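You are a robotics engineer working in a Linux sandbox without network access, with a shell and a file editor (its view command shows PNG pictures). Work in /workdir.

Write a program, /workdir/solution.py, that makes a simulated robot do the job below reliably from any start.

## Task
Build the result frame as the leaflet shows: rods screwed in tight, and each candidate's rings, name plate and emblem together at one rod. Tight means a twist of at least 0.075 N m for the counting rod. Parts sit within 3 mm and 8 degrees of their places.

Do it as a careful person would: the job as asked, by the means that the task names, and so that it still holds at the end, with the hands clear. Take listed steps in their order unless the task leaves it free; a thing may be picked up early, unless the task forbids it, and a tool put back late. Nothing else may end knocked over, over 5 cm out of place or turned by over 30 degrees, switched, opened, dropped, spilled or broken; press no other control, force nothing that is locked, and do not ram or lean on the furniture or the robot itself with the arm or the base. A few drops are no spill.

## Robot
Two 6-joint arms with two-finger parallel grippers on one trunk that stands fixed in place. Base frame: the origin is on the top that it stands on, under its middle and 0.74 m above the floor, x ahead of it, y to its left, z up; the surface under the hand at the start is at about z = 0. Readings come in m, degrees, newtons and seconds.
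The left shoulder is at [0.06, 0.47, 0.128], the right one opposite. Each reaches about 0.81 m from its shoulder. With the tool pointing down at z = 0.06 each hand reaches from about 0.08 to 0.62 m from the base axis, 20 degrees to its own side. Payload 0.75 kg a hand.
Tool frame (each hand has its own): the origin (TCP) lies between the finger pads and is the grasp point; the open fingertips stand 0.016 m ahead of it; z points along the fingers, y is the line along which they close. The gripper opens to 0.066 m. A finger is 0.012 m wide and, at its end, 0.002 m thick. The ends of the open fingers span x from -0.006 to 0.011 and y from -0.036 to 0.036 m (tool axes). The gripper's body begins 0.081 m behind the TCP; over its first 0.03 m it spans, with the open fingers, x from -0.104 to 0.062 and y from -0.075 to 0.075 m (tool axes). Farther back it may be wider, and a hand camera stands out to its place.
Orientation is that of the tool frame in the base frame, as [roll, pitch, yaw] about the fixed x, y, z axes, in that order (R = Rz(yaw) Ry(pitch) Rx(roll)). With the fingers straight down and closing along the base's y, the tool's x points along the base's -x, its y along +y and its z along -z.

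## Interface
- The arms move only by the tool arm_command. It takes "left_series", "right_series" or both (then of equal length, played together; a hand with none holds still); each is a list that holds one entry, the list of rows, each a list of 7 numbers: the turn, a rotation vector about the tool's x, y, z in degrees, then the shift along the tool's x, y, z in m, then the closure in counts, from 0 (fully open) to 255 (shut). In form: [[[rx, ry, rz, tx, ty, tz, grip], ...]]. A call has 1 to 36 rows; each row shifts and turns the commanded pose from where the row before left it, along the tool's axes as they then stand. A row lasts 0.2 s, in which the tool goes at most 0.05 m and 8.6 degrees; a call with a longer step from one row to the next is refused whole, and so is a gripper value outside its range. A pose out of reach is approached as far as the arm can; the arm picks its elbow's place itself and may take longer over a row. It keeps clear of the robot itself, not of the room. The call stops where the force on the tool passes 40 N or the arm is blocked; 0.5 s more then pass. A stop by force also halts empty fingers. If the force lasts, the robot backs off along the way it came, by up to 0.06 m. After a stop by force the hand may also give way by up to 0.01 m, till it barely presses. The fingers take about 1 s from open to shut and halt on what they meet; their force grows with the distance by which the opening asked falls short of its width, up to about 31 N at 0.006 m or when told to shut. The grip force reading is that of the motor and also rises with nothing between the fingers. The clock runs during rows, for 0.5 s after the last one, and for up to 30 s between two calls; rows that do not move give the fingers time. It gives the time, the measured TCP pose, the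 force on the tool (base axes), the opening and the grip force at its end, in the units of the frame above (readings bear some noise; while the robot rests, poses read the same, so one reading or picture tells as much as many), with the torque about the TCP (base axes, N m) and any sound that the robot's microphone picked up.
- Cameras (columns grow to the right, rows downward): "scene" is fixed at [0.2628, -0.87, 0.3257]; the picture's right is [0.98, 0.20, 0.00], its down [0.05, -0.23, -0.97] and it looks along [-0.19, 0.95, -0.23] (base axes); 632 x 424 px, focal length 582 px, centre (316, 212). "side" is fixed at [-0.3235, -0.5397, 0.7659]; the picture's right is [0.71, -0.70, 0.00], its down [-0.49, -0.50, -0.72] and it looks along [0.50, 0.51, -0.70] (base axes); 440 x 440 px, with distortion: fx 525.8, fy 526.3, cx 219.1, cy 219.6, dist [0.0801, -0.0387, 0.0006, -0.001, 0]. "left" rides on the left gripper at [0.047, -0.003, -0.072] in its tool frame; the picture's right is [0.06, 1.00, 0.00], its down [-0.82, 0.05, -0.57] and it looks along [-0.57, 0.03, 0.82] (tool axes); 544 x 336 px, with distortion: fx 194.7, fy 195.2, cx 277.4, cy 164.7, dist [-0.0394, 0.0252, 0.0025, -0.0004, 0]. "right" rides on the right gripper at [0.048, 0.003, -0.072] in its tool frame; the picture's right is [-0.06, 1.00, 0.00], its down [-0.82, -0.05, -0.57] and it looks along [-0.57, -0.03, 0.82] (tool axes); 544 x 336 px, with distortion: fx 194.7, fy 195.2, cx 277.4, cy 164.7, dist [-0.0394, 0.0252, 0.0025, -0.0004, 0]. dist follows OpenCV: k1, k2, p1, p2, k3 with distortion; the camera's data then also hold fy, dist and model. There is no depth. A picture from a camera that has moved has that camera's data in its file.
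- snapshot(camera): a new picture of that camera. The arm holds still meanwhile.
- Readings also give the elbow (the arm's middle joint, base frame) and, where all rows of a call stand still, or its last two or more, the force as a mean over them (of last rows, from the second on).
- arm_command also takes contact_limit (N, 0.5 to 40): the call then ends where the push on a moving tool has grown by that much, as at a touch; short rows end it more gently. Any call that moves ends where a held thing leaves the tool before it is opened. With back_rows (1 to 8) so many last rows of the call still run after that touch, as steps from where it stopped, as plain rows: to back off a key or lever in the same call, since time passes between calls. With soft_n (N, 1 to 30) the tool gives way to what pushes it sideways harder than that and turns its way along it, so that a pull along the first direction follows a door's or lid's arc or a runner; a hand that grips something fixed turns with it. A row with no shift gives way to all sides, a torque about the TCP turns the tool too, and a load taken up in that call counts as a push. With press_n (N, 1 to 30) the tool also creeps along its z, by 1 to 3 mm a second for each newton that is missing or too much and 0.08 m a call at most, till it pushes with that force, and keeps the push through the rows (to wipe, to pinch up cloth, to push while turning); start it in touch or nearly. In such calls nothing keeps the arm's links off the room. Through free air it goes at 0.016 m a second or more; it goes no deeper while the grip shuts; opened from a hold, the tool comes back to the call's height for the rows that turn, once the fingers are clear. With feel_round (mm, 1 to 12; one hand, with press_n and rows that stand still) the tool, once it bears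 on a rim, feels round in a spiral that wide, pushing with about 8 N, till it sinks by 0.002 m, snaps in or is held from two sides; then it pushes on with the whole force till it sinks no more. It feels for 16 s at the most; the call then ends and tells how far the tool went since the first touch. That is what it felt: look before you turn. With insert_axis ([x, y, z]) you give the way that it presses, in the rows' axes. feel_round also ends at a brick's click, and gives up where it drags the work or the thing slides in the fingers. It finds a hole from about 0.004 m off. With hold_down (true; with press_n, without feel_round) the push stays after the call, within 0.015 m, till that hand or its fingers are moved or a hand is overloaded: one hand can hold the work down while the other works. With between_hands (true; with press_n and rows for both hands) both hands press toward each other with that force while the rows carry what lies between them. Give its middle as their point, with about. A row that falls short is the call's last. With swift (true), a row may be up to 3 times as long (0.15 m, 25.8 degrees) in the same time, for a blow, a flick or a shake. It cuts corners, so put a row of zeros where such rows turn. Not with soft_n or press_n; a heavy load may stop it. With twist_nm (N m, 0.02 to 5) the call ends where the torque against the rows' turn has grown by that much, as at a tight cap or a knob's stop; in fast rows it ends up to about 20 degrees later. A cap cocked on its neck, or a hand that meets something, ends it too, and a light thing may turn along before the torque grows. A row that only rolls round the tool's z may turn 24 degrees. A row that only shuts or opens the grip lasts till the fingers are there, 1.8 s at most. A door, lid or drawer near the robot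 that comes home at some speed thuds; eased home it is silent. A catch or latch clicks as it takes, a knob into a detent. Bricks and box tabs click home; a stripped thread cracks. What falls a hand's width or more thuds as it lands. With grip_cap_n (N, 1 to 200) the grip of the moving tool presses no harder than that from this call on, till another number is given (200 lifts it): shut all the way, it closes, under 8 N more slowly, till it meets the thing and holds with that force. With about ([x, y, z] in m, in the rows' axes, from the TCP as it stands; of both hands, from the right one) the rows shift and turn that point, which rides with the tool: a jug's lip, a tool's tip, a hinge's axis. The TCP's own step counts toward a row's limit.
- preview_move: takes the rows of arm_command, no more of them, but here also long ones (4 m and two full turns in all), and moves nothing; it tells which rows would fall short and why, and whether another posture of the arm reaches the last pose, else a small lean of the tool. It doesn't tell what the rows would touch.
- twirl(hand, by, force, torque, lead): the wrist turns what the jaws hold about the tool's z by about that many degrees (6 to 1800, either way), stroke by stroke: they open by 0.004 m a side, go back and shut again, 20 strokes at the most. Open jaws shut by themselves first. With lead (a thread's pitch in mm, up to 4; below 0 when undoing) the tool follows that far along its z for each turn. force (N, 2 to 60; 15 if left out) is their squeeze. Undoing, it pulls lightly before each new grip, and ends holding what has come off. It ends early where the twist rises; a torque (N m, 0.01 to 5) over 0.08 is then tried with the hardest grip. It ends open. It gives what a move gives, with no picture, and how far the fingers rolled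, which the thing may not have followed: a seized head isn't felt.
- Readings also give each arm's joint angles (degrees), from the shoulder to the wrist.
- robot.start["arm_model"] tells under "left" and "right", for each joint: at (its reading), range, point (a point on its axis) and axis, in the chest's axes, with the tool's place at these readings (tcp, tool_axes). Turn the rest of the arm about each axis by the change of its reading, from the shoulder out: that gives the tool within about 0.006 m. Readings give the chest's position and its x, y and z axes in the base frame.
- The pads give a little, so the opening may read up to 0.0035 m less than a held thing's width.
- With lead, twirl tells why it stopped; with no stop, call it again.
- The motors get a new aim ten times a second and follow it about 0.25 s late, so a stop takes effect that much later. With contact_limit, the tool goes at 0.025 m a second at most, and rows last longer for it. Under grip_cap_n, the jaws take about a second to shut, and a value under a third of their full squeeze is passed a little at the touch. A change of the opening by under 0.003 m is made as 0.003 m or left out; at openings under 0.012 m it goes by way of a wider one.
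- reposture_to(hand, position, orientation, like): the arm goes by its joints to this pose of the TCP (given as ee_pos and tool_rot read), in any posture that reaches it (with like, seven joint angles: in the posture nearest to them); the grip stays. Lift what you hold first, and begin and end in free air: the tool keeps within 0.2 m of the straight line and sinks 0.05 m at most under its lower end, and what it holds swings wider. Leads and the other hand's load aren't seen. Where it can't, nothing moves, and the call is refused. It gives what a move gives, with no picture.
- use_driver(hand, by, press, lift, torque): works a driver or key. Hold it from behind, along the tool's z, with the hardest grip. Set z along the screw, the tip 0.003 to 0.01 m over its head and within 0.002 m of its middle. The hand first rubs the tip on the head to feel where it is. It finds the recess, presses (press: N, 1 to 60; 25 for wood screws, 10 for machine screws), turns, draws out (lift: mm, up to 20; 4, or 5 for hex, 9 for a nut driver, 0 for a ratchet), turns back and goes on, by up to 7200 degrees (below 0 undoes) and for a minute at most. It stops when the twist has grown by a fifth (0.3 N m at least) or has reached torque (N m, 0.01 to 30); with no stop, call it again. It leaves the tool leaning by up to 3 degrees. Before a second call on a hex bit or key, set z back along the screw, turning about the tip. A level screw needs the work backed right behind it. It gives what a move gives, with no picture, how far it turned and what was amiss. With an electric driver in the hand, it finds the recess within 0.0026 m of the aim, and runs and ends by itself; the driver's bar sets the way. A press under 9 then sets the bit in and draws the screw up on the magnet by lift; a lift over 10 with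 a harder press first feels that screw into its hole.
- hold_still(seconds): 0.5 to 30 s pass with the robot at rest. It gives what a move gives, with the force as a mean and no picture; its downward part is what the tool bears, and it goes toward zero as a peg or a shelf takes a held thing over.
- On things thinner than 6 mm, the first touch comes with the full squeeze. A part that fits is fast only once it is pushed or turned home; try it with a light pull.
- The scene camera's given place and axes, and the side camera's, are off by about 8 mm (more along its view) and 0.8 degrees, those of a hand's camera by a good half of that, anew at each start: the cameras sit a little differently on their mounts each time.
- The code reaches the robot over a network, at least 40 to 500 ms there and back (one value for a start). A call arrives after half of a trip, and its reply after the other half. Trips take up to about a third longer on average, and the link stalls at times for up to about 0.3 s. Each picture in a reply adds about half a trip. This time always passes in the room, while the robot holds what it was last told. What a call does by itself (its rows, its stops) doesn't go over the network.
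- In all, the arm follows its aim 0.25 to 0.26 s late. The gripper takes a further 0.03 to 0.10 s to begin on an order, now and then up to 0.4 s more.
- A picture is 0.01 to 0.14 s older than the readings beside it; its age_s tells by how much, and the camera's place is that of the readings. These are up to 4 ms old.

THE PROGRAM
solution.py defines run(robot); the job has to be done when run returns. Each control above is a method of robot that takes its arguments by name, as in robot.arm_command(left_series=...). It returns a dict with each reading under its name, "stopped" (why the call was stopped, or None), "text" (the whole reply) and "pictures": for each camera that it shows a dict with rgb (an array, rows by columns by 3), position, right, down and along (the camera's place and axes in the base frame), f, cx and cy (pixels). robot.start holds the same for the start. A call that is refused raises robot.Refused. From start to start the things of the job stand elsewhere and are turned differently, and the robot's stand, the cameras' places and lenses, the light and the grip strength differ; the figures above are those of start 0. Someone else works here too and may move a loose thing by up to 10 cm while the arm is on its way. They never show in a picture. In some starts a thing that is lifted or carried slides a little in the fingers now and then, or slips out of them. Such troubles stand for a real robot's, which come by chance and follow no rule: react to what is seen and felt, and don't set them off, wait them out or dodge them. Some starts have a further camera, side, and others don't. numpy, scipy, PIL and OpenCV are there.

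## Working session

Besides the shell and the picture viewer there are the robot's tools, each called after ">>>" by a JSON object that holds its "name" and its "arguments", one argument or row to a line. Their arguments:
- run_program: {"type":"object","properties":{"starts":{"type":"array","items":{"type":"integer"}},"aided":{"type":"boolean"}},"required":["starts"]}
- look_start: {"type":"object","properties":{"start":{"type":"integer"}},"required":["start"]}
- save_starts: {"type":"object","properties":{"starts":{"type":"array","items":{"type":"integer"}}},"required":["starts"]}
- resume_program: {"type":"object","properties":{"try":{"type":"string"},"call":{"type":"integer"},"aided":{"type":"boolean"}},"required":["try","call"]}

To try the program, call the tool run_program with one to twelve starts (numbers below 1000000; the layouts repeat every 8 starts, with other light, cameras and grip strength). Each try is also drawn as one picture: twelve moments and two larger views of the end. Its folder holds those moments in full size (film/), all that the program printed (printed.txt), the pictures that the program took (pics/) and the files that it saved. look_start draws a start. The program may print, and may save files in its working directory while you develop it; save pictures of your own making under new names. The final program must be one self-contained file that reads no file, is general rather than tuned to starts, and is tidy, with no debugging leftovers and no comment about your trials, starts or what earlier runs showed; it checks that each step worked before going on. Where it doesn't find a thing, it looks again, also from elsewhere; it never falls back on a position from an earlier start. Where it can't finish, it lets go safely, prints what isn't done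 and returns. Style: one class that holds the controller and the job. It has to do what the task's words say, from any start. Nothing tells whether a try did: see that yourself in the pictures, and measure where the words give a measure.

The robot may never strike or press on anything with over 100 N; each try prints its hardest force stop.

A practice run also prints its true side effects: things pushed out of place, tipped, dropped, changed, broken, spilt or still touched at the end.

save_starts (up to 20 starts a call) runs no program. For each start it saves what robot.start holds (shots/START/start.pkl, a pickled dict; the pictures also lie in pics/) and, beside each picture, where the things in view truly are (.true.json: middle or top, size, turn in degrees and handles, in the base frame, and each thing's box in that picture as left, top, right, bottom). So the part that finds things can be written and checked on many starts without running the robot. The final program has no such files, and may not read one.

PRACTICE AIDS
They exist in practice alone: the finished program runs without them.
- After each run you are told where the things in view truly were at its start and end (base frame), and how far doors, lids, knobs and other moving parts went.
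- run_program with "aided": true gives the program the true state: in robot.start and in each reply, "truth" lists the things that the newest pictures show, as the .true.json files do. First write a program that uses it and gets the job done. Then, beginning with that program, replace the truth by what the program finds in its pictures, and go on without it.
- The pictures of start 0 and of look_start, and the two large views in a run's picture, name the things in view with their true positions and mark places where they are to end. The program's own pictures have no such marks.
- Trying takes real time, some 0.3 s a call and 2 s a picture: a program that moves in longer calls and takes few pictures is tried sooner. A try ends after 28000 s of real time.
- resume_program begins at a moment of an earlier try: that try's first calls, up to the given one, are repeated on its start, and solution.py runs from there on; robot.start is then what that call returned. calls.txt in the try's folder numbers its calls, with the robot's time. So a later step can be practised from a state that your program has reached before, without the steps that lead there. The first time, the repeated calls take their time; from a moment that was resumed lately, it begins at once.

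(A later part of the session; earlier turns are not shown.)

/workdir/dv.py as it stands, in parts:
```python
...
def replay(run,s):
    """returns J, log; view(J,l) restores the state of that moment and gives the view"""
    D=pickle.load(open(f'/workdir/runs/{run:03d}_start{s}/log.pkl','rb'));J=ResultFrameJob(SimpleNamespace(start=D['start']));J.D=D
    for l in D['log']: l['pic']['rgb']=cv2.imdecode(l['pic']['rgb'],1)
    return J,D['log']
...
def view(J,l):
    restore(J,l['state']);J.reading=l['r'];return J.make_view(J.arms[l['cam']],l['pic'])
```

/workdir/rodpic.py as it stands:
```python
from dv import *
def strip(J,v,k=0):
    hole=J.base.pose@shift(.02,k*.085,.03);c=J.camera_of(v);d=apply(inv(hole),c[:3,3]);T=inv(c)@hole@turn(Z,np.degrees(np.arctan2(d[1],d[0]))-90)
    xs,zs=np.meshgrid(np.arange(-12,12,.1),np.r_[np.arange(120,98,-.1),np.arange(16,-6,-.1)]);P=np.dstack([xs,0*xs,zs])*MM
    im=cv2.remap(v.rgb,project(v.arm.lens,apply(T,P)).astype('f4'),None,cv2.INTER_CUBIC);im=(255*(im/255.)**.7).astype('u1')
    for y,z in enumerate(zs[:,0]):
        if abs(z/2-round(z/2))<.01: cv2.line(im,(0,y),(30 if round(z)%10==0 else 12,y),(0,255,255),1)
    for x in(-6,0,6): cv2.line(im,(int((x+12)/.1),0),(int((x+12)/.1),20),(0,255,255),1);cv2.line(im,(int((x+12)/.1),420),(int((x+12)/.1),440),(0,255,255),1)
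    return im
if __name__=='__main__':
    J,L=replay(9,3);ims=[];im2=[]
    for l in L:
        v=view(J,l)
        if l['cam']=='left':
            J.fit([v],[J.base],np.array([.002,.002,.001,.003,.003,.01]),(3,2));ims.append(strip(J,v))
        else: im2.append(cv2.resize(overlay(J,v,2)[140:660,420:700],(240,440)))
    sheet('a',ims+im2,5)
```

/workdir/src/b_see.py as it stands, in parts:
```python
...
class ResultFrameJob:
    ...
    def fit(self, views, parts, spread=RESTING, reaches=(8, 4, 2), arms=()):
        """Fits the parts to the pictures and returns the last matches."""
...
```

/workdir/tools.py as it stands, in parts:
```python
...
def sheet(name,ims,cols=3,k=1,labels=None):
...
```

>>> {"name": "resume_program", "arguments": {
  "try": "runs/008_start3",
  "call": 58
}}

```text
start 3: the program ran to its end; ended at 217 s after 85 calls; force stops 0; side effects: rf rod0 is still touched; picture: runs/010_start3/film.png
truly, at the start (base frame, m): frame base middle [0.151, 0.031, 0.019], turned -83.0 degrees; vote ring middle [0.273, 0.214, 0.008], turned -107.0 degrees; vote ring middle [0.303, 0.297, 0.008], turned -77.0 degrees; vote ring middle [0.319, 0.367, 0.008], turned -86.0 degrees; vote ring middle [0.259, 0.473, 0.008], turned -100.0 degrees; vote ring middle [0.176, 0.217, 0.008], turned -80.0 degrees; name plate middle [0.04, -0.189, 0.015], turned -126.0 degrees; star emblem middle [0.106, -0.205, 0.032], turned -103.0 degrees; vote ring middle [0.225, 0.295, 0.008], turned -118.0 degrees; vote ring middle [0.217, 0.386, 0.008], turned -78.0 degrees; vote ring middle [0.03, 0.092, 0.008], turned -55.0 degrees; name plate middle [0.051, -0.282, 0.015], turned -53.0 degrees; tree emblem middle [0.16, -0.25, 0.031], turned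 -121.0 degrees; vote ring middle [-0.005, 0.171, 0.008], turned -87.0 degrees; vote ring middle [-0.001, 0.28, 0.008], turned -113.0 degrees; name plate middle [-0.011, -0.261, 0.015], turned -86.0 degrees
truly, at the end (base frame, m): frame base middle [0.152, 0.032, 0.019], turned -83.0 degrees; vote ring middle [0.273, 0.214, 0.008], turned -107.0 degrees; vote ring middle [0.303, 0.297, 0.008], turned -77.0 degrees; vote ring middle [0.319, 0.367, 0.008], turned -86.0 degrees; vote ring middle [0.259, 0.473, 0.008], turned -100.0 degrees; vote ring middle [0.176, 0.217, 0.008], turned -80.0 degrees; name plate middle [0.04, -0.189, 0.015], turned -126.0 degrees; star emblem middle [0.106, -0.205, 0.032], turned -103.0 degrees; vote ring middle [0.225, 0.295, 0.008], turned -118.0 degrees; vote ring middle [0.217, 0.386, 0.008], turned -78.0 degrees; vote ring middle [0.03, 0.092, 0.008], turned -55.0 degrees; name plate middle [0.051, -0.282, 0.015], turned -53.0 degrees; tree emblem middle [0.16, -0.25, 0.031], turned -121.0 degrees; vote ring middle [-0.005, 0.171, 0.008], turned -87.0 degrees; vote ring middle [-0.001, 0.28, 0.008], turned -113.0 degrees; name plate middle [-0.011, -0.261, 0.015], turned -86.0 degrees
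```

```bash
cd /workdir && cut -c1-250 runs/010*/notes.txt; python - <<'E'
from rodpic import *
J,L=replay(10,3);ims=[]
for l in L:
    v=view(J,l)
    if l['cam']=='left':
        J.fit([v],[J.base],np.array([.002,.002,.001,.003,.003,.01]),(3,2));ims.append(strip(J,v))
sheet('a',ims,5,.8)
E
```

```text
centred 112.7 off [0.31 0.39 0.49] lean [-0.35  0.15] F [-3.8, -11.0, -2.3] M [-0.12, -0.07, 0.04] w 0.0267 0.1 
[ 78.16  33.97  61.23  -0.72  84.17 -22.87]
free back -0.62/-0.10/85.5 -0.40/-0.09/85.5 -0.41/-0.06/85.6 -0.55/-0.11/85.5 -0.66/-0.11/85.5 [0.8, 3.8, 1.4] 0.0267
shut 0.21/0.08/85.6 0.48/0.15/85.3 0.28/0.15/85.2 0.33/0.13/85.1 0.28/0.12/84.9 0.26/0.12/84.9 0.37/0.08/84.9 0.03/0.08/84.9 -0.01/0.07/84.6 [-0.6, 1.4, 0.5] 0.01
free back -0.25/-0.13/84.6 -0.56/-0.08/85.2 -0.38/-0.09/85.2 [-2.8, -7.3, -0.5] 0.022
shut 0.37/0.09/85.0 0.29/0.12/85.0 0.07/0.11/85.0 0.07/0.08/84.8 0.00/0.11/84.8 0.16/0.09/84.5 -0.05/0.10/84.4 -0.07/0.09/84.5 0.22/0.09/84.4 [-0.5, -5.7, -0.1] 0.0104
free back -0.73/-0.10/84.9 -0.72/-0.06/84.8 -0.72/-0.11/84.8 [-0.8, -3.2, -0.4] 0.0224
shut 0.16/0.10/84.7 0.00/0.05/84.5 -0.11/0.12/84.5 0.25/0.13/84.4 0.41/0.15/84.6 -0.03/0.15/84.4 -0.01/0.09/84.1 0.27/0.12/84.0 0.05/0.09/84.1 [0.4, 1.1, 0.0] 0.0107
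free back -0.50/-0.11/84.2 -0.23/-0.06/84.2 -0.48/-0.09/84.3 [-0.7, -3.2, -1.3] 0.0216
shut -0.00/0.09/84.3 -0.00/0.11/84.3 0.03/0.04/84.0 0.19/0.11/83.9 0.27/0.09/84.2 0.38/0.17/84.1 0.28/0.08/83.8 0.27/0.08/83.7 0.19/0.09/83.5 [-2.3, -10.3, 0.3] 0.0107
free back -0.57/-0.07/83.6 -0.35/-0.04/83.6 -0.56/-0.07/83.0 [0.4, 8.7, 1.9] 0.0216
free fwd 0.36/0.10/82.6 0.02/0.12/81.5 -0.07/0.11/81.5 -0.07/0.08/81.6 0.04/0.09/82.1 [-1.3, -4.5, -2.7] 0.0216
pull 215.5 off [-0.  -0.1 -0. ] lean [-0.33  0.05] F [1.1, 9.2, -4.4] M [0.23, -0.02, 0.06] w 0.0105 32.8 
pull 216.3 off [ 0.   -0.1  -0.01] lean [-0.23  0.07] F [2.4, 13.5, -6.2] M [0.01, -0.16, -0.05] w 0.0105 32.8 
pull 217.2 off [-0.   -0.2   0.09] lean [-0.23  0.07] F [2.9, 11.5, -9.4] M [0.07, 0.05, -0.02] w 0.0105 32.8 
cpu 0.5 sim 217.2
```

View /workdir/tmp/a.png

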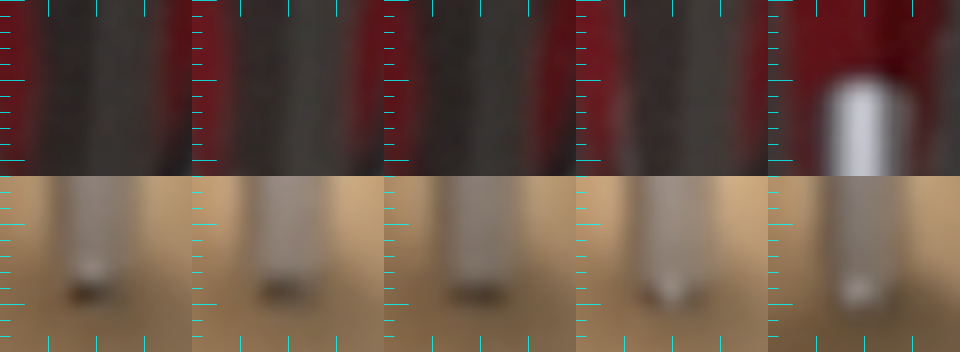

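```bash
cd /workdir && ls -la && wc src/*.py *.py
```

```text
total 204
drwxr-xr-x  9 agent agent  4096 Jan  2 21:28 .
drwxr-xr-x 22 root  root   4096 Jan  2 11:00 ..
drwx------  3 agent agent  4096 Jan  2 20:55 .config
-rw-r--r--  1 agent agent  7316 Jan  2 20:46 ba.py
-rw-r--r--  1 agent agent  1603 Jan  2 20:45 ba1.py
-rw-r--r--  1 agent agent  2173 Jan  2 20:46 ba2.py
-rw-r--r--  1 agent agent   934 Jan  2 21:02 col1.py
-rw-r--r--  1 agent agent  2690 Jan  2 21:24 devrun.py
-rw-r--r--  1 agent agent  1978 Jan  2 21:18 dv.py
-rw-r--r--  1 agent agent  1775 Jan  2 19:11 e1.py
-rw-r--r--  1 agent agent  1168 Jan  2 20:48 e2.py
-rw-r--r--  1 agent agent  1273 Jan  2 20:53 e3.py
-rw-r--r--  1 agent agent   755 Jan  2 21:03 em1.py
-rw-r--r--  1 agent agent   383 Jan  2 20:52 fin1.py
-rw-r--r--  1 agent agent  1212 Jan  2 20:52 fin2.py
-rw-r--r--  1 agent agent  1131 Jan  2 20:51 fr1.py
-rw-r--r--  1 agent agent  2240 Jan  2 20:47 kin1.py
-rwxr-xr-x  1 agent agent   135 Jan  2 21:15 mk.sh
drwxr-xr-x  2 agent agent  4096 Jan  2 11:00 pics
-rw-r--r--  1 agent agent  1070 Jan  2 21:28 rodpic.py
drwxr-xr-x 25 agent agent  4096 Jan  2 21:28 runs
drwxr-xr-x 18 agent agent  4096 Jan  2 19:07 shots
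-rw-r--r--  1 agent agent 44570 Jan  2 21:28 solution.py
drwxr-xr-x  2 agent agent  4096 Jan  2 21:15 src
drwxr-xr-x  3 agent agent  4096 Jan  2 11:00 start0
-rw-r--r--  1 agent agent   820 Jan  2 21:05 t1.py
-rw-r--r--  1 agent agent  1010 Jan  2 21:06 t2.py
-rw-r--r--  1 agent agent  1701 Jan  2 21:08 t3.py
-rw-r--r--  1 agent agent  1218 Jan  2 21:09 t4.py
-rw-r--r--  1 agent agent  1071 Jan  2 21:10 t5.py
-rw-r--r--  1 agent agent  2156 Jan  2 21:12 t6.py
-rw-r--r--  1 agent agent   887 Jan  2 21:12 t7.py
drwxr-xr-x  2 agent agent  4096 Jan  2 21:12 tmp
-rw-r--r--  1 agent agent   998 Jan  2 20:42 tools.py
-rw-r--r--  1 agent agent  1219 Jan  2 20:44 vis0.py
-rw-r--r--  1 agent agent  1281 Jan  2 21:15 x1.py
-rw-r--r--  1 agent agent  1475 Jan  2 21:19 x2.py
-rw-r--r--  1 agent agent  1039 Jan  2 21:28 x3.py
-rw-r--r--  1 agent agent  3026 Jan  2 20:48 xlib.py
   368   2119  15724 src/a_head.py
   244   1682  14802 src/b_see.py
   176   1098   9278 src/c_move.py
    21    125   1037 src/d_job.py
   125    303   7316 ba.py
    23     63   1603 ba1.py
    36    152   2173 ba2.py
    15     41    934 col1.py
    47    150   2690 devrun.py
    38    140   1978 dv.py
    22     50   1775 e1.py
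    22     68   1168 e2.py
    25     61   1273 e3.py
    15     47    755 em1.py
     9     21    383 fin1.py
    18     35   1212 fin2.py
    17     53   1131 fr1.py
    30    109   2240 kin1.py
    17     40   1070 rodpic.py
   875   5211  44570 solution.py
    11     42    820 t1.py
    16     49   1010 t2.py
    24     61   1701 t3.py
    17     39   1218 t4.py
    14     60   1071 t5.py
    42    133   2156 t6.py
    14     26    887 t7.py
    16     69    998 tools.py
    25     75   1219 vis0.py
    23     46   1281 x1.py
    26     46   1475 x2.py
    19     37   1039 x3.py
    60    213   3026 xlib.py
  2450  12464 131013 total
```

```bash
cd /workdir && cat src/a_head.py
```

```text
"""Builds the result frame with two arms and their hand cameras.

The arms are first calibrated against the parts on the table. Every part is then found by fitting
its edges to the pictures, looked at again before it is taken and while it is held, and checked
once it has been put in. Lengths are in metres and angles in degrees, unless a name says otherwise.
"""
from types import SimpleNamespace

import cv2
import numpy as np
from numpy.linalg import inv, norm
from scipy.spatial import ConvexHull
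from scipy.spatial.transform import Rotation

MM = 1e-3
HANDS = ("left", "right")
SIDE = {"left": 1, "right": -1}
X, Y, Z = np.eye(3)


# ---------------------------------------------------------------- frames

def shift(x=0.0, y=0.0, z=0.0):
    pose = np.eye(4)
    pose[:3, 3] = x, y, z
    return pose


def turn(axis, degrees):
    pose = np.eye(4)
    pose[:3, :3] = cv2.Rodrigues(np.radians(degrees) * axis)[0]
    return pose


def from_twist(twist):
    """The pose of a shift and a rotation vector in radians."""
    pose = shift(*twist[:3])
    pose[:3, :3] = cv2.Rodrigues(np.array(twist[3:], float))[0]
    return pose


def to_twist(pose):
    return np.r_[pose[:3, 3], Rotation.from_matrix(pose[:3, :3]).as_rotvec()]


def apply(pose, points):
    return np.asarray(points) @ pose[:3, :3].T + pose[:3, 3]


def unit(vectors):
    return vectors / (norm(vectors, axis=-1, keepdims=True) + 1e-12)


def yaw_of(pose):
    return np.degrees(np.arctan2(pose[1, 0], pose[0, 0]))


def lean_of(pose):
    return np.degrees(np.arccos(np.clip(abs(pose[2, 2]), 0, 1)))


def pointing_down(azimuth, tilt=0.0):
    """A tool whose camera looks towards the azimuth and whose fingers lean that way by the tilt."""
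    return turn(Z, azimuth) @ turn(Y, 180 - tilt)


# ---------------------------------------------------------------- arms

SHOULDER = np.array([0.06, 0.47, 0.128])
UPPER_ARM = np.array([0.06, 0.0, 0.3])
FOREARM = 0.3
WRIST_TO_TCP = 0.1997
JOINT_LOW = np.array([-170, -100, 22, -170, -100, -170])
JOINT_HIGH = np.array([170, 67, 170, 170, 121, 170])


def shoulder_of(hand):
    return SHOULDER * [1, SIDE[hand], 1]


def forward(hand, joints):
    """The tool's pose at these joint angles."""
    s = -SIDE[hand]
    return (shift(*shoulder_of(hand)) @ turn(Z, s * joints[0]) @ turn(Y, joints[1])
            @ shift(*UPPER_ARM) @ turn(Y, joints[2] - 90) @ shift(FOREARM) @ turn(X, s * joints[3])
            @ turn(Y, joints[4]) @ turn(X, s * joints[5]) @ shift(WRIST_TO_TCP) @ turn(Y, 90))


def inverse(hand, tool):
    """The joint angles, with elbow and wrist up, for a pose of the tool; None if out of reach."""
    s = -SIDE[hand]
    wrist = apply(tool, [0, 0, -WRIST_TO_TCP]) - shoulder_of(hand)
    upper, span = norm(UPPER_ARM), norm(wrist)
    if not 0.05 < span < upper + FOREARM:
        return None
    waist = np.degrees(np.arctan2(wrist[1], wrist[0]))
    rise = np.arcsin(wrist[2] / span)
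    lift = np.arccos((upper ** 2 + span ** 2 - FOREARM ** 2) / (2 * upper * span))
    bend = np.arccos((span ** 2 - upper ** 2 - FOREARM ** 2) / (2 * upper * FOREARM))
    rest = np.arctan2(UPPER_ARM[2], UPPER_ARM[0])
    shoulder, elbow = np.degrees([rest - rise - lift, np.pi / 2 - rest + bend])
    m = (turn(Z, waist) @ turn(Y, shoulder + elbow - 90)).T @ tool @ turn(Y, -90)
    a, b, c = np.degrees([np.arctan2(m[1, 0], -m[2, 0]), np.arccos(np.clip(m[0, 0], -1, 1)),
                          np.arctan2(m[0, 1], m[0, 2])])
    return np.array([s * waist, shoulder, elbow, s * a, b, s * c])


# ---------------------------------------------------------------- shapes, given in mm

CLASSES = ("wood", "yellow", "green", "blue")
COLOURS = CLASSES + ("brass", "steel", "hole", "dark")


def solid(points, colour):
    """A convex body with its planes, its edges and the normals of the faces beside each edge."""
    points = np.asarray(points, float) * MM
    hull = ConvexHull(points)
    normals = hull.equations[:, :3]
    edges = [(points[np.delete(hull.simplices[a], k)], normals[[a, b]])
             for a in range(len(normals)) for k, b in enumerate(hull.neighbors[a])
             if a < b and normals[a] @ normals[b] < 0.9999]
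    centre = (points.min(0) + points.max(0)) / 2
    return SimpleNamespace(
        planes=np.unique(hull.equations.round(7), axis=0), colour=COLOURS.index(colour),
        ends=np.array([e[0] for e in edges]), normals=np.array([e[1] for e in edges]),
        points=points, faces=points[hull.simplices], centre=centre, radius=norm(points - centre, axis=1).max())


def box(xs, ys, zs, colour):
    return solid([(x, y, z) for x in xs for y in ys for z in zs], colour)


def circle(radius, sides=24):
    angles = np.arange(sides) * 2 * np.pi / sides
    return np.c_[np.cos(angles), np.sin(angles)] * radius * 2 / (1 + np.cos(np.pi / sides))


def round_body(x, y, profile, colour, sides=24):
    """A body of revolution about a vertical axis, from its (radius, height) pairs."""
    return solid([(x + a, y + b, z) for radius, z in profile for a, b in circle(radius, sides)], colour)


def hole(x, y, z, radius):
    return round_body(x, y, [(radius, z - 0.02), (radius, z + 0.02)], "hole", 12)


def cutout(outline, thickness, colour):
    """An upright flat figure from its (y, z) outline."""
    return solid([(x, y, z) for y, z in outline for x in (-thickness / 2, thickness / 2)], colour)


def around(middle, half):
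    return middle - half, middle + half


PITCH = 85
POCKET_X, HOLE_X = -34, 20
BASE_TOP, POCKET_TOP = 30, 38
RACK_TOP, RACK_PITCH = 40, 60
ROD_LENGTH, STUD_LENGTH = 105, 12
RING_HEIGHT, BAR_HEIGHT, PEG_TOP = 16, 18, 30


def base_solids(colour, rim_x=10.5, rim_y=31.5, wall=2.3):
    solids = [box(around(0, 55), around(0, 140), (16, BASE_TOP), colour),
              box(around(0, 55), around(0, 140), (0, 16), "dark")]
    for y in (-PITCH, 0, PITCH):
        solids.append(hole(HOLE_X, y, BASE_TOP, 3.4))
        for s in (-1, 1):
            solids.append(box(around(POCKET_X + s * (rim_x - wall / 2), wall / 2), around(y, rim_y),
                              (BASE_TOP, POCKET_TOP), "brass"))
            solids.append(box(around(POCKET_X, rim_x), around(y + s * (rim_y - wall / 2), wall / 2),
                              (BASE_TOP, POCKET_TOP), "brass"))
    return solids


def rack_solids(colour, w=30, l=90):
    return [box(around(0, w), around(0, l), (0, RACK_TOP), colour)]


def bar_solids(colour, w=16, l=110, peg=4):
    return [box(around(0, w), around(0, l), (0, BAR_HEIGHT), colour)] + [
        box(around(0, peg), around(y, peg), (BAR_HEIGHT, PEG_TOP), "steel") for y in (-PITCH, 0, PITCH)]


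def rod_solids(colour):
    return [round_body(0, 0, [(6, 0), (6, ROD_LENGTH - 1.4), (4.7, ROD_LENGTH)], colour, 16),
            round_body(0, 0, [(1.8, -STUD_LENGTH), (2.8, 2 - STUD_LENGTH), (2.8, 0)], colour, 12)]


def ring_solids(colour, r=21, bore=6.6):
    return [round_body(0, 0, [(r, 0), (r, RING_HEIGHT)], colour), hole(0, 0, RING_HEIGHT, bore)]


def plate_solids(colour):
    return [box(around(0, 7), around(0, 28), (0, 30), colour)]


def emblem_foot(colour, foot=12, high=18, stem=4):
    return [box(around(0, foot), around(0, foot), (0, high), colour),
            box(around(0, stem), around(0, stem), (high, 32), colour)]


def star_solids(colour, mid=39, r=24, inner=10.6, thick=8, **foot):
    def corner(radius, degrees):
        return radius * np.sin(np.radians(degrees)), mid + radius * np.cos(np.radians(degrees))
    return emblem_foot(colour, **foot) + [
        cutout([corner(0, 0), corner(inner, a - 36), corner(r, a), corner(inner, a + 36)], thick, colour)
        for a in range(0, 360, 72)]


def tree_solids(colour, mid=44.8, r=17.2, thick=8, **foot):
    return emblem_foot(colour, **foot) + [cutout(circle(r) + [0, mid], thick, colour)]


def book_solids(colour):
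    return emblem_foot(colour) + [
        cutout([(0, 23), (s * 21.5, 28.5), (s * 21.5, 56), (0, 49)], 8, colour) for s in (-1, 1)]


def finger_solids(width, margin=0.0):
    """The fingers in the tool's frame, each as a pointed front and a root."""
    sections = [(16.5, -2, 8.5, 0, 3), (-22, -16, 16, 2, 17), (-40, -23, 22, 3, 22), (-52, -27, 32, 3, 22),
                (-78, -24, 24, 3, 22)]
    rings = [[(x, y, z + margin) for x in (back - margin, front + margin) for y in (inner - margin, outer + margin)]
             for z, back, front, inner, outer in sections]
    return [solid([(x, s * (width / MM / 2 + y), z) for x, y, z in sum(piece, [])], "dark")
            for s in (-1, 1) for piece in (rings[:3], rings[2:])]


def room_solids():
    """What the hands keep away from: the mast, the arms' feet, and the back of the table with the leaflet."""
    solids = [round_body(0, 0, [(58, 0), (58, 45)], "dark", 12),
              solid([(x + a, b, z) for x, z in ((0, 0), (-30, 600)) for a, b in circle(42, 12)], "dark"),
              solid([(x, y, z) for x, z in ((415, 0), (470, 400), (700, 0), (700, 400)) for y in (-300, 300)], "dark")]
    for y in (-470, 470):
        solids += [round_body(60, y, [(104, 0), (104, 20)], "dark", 8), round_body(60, y, [(72, 0), (72, 170)], "dark", 12)]
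    return solids


def body_solids():
    """The gripper behind its fingers: the rail, the cameras on both sides, the wrist."""
    return [box(xs, around(0, half), zs, "dark") for xs, half, zs in (
        ((-6, 6), 6, (-79, -71)), ((-26, 26), 75, (-105, -79)), ((-104, -26), 24, (-140, -85)),
        ((26, 62), 18, (-105, -68)), ((-36, 36), 40, (-200, -105)))]


def surface_points(solids, spacing=0.008):
    """Points spread over the faces of the solids, their corners among them."""
    points = []
    for face in np.concatenate([s.faces for s in solids]):
        steps = np.linspace(0, 1, int(norm(face - np.roll(face, 1, 0), axis=1).max() / spacing * 1.5) + 2)
        a, b = (v.ravel() for v in np.meshgrid(steps, steps))
        points.append((np.c_[a, b, 1 - a - b] @ face)[a + b < 1.001])
    points = np.concatenate(points)
    spread = points[np.unique(np.round(points / spacing), axis=0, return_index=True)[1]]
    return np.concatenate([spread] + [s.points for s in solids])


def depth_in(solids, points):
    """How far each point lies outside the nearest of the solids; below zero inside."""
    return np.min([(points @ s.planes[:, :3].T + s.planes[:, 3]).max(-1) for s in solids], axis=0)


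def cast(eye, points, bodies):
    """Along the rays from the eye to the points: how far the first body is, and its colour."""
    rays = unit(points - eye)
    first, colour = np.full(len(rays), np.inf), np.full(len(rays), -1)
    for pose, solids in bodies:
        origin, local = apply(inv(pose), eye), rays @ pose[:3, :3]
        for s in solids:
            to_centre = s.centre - origin
            room = to_centre @ to_centre - s.radius ** 2
            near = np.flatnonzero(local @ to_centre > (np.sqrt(room) if room > 0 else -np.inf))
            if len(near):
                slope = local[near] @ s.planes[:, :3].T + 1e-12
                t = -(s.planes[:, :3] @ origin + s.planes[:, 3]) / slope
                enter, leave = np.where(slope < 0, t, 0).max(1), np.where(slope > 0, t, np.inf).min(1)
                hit = (enter < leave) & (enter > 0) & (enter < first[near])
                first[near[hit]], colour[near[hit]] = enter[hit], s.colour
    return first, colour


def edge_points(solids, eye, spacing):
    """Points on the edges that face the eye, with tangents, outward directions and colours."""
    ends = np.concatenate([s.ends for s in solids])
    normals = np.concatenate([s.normals for s in solids])
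    colour = np.concatenate([np.full(len(s.ends), s.colour) for s in solids])
    sight, along = ends.mean(1) - eye, ends[:, 1] - ends[:, 0]
    facing = np.einsum("ijk,ik->ij", normals, sight) < 0
    sharp = (normals[:, 0] * normals[:, 1]).sum(1) < 0.8
    across = np.cross(along, sight)
    angle = norm(across, axis=1) / (sight ** 2).sum(1)
    seen = ((facing[:, 0] != facing[:, 1]) | (sharp & facing.all(1))) & (angle > spacing / 5)
    counts = np.where(seen, np.clip(np.round(angle / spacing), 1, 60), 0).astype(int)
    edge = np.repeat(np.arange(len(ends)), counts)
    part = (np.arange(len(edge)) - (np.cumsum(counts) - counts)[edge] + 0.5) / counts[edge]
    outward = unit(across) * np.sign((across * normals.sum(1)).sum(1))[:, None]
    return ends[edge, 0] + part[:, None] * along[edge], unit(along)[edge], outward[edge], colour[edge]


# ---------------------------------------------------------------- pictures

def camera_pose(picture):
    u, _, vt = np.linalg.svd(np.c_[picture["right"], picture["down"], picture["along"]])
    pose = shift(*picture["position"])
    pose[:3, :3] = u @ vt
    return pose


def project(lens, points):
    """The pixels of points given in the camera's frame; far off the picture if they are behind it."""
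    depth = np.maximum(points[..., 2], 1e-4)
    x, y = points[..., 0] / depth, points[..., 1] / depth
    k1, k2, p1, p2, k3 = lens.distortion
    r2 = np.minimum(x * x + y * y, 4.0)
    gain = 1 + r2 * (k1 + r2 * (k2 + r2 * k3))
    pixels = np.stack([x * gain + 2 * p1 * x * y + p2 * (r2 + 2 * x * x),
                       y * gain + 2 * p2 * x * y + p1 * (r2 + 2 * y * y)], -1)
    return np.where(points[..., 2:] > 0.01, pixels * lens.focal + lens.centre, -1e4)


def make_lens(picture):
    """A camera's optics, with the rays of a coarse grid of its pixels."""
    rows, columns = picture["rgb"].shape[:2]
    lens = SimpleNamespace(focal=np.array([picture["f"], picture.get("fy", picture["f"])]),
                           centre=np.array([picture["cx"], picture["cy"]]) - 0.5,
                           distortion=np.array(picture.get("dist", np.zeros(5)), float),
                           size=np.array([columns, rows]), white=None)
    grid = np.stack(np.meshgrid(np.arange(1.5, columns, 4), np.arange(1.5, rows, 4)), -1)
    flat = cv2.undistortPoints(((grid - lens.centre) / lens.focal).reshape(-1, 1, 2), np.eye(3), lens.distortion)
    lens.rays = np.dstack([flat.reshape(grid.shape), np.ones(grid.shape[:2])])
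    return lens


def sample(image, pixels):
    """An image's values at an array of rows of pixel positions; zero outside it."""
    return cv2.remap(image, np.clip(pixels, -9, 9999).astype(np.float32), None, cv2.INTER_LINEAR)


def white_of(images):
    """The colour cast of a camera, from the greyish pixels of its pictures."""
    pixels = np.concatenate([image[::4, ::4].reshape(-1, 3) for image in images]).astype(np.float32)
    grey = pixels[(pixels.max(1) > 70) & (pixels.min(1) > 0.65 * pixels.max(1))]
    return np.median(grey / grey.mean(1, keepdims=True), axis=0)


def ramp(values, start, end):
    return np.clip((values - start) / (end - start), 0, 1)


def classify(rgb, white):
    """For each pixel, how surely it is wood, yellow, green or blue, from 0 to 255."""
    hue, saturation, value = cv2.split(cv2.cvtColor(
        cv2.GaussianBlur(rgb.astype(np.float32) / white, (0, 0), 0.6), cv2.COLOR_RGB2HSV))
    lit = ramp(saturation * value, 6, 14)
    bands = [(20, 24, 36, 39, 0.15, 0.28), (35, 39, 60, 75, 0.22, 0.42),
             (65, 90, 160, 180, 0.10, 0.26), (213, 218, 245, 260, 0.16, 0.34)]
    return np.dstack([255 * ramp(hue, a, b) * ramp(hue, d, c) * ramp(saturation, low, high) * lit
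                      for a, b, c, d, low, high in bands]).astype(np.uint8)


def membership(classes, colour):
    """How well pixels with these class values suit the colours, from 0 to 1."""
    weights = np.r_[[[1, 0, 0, 0], [0.45, 1, 0, 0], [0, 0, 1, 0], [0, 0, 0, 1], [0.7, 1, 0, 0]], -np.ones((3, 4))][colour]
    mixed = (classes * weights[:, None]).sum(-1) / 255
    return np.clip(np.where(weights[:, :1] < 0, 1 + mixed, mixed), 0, 1)
```

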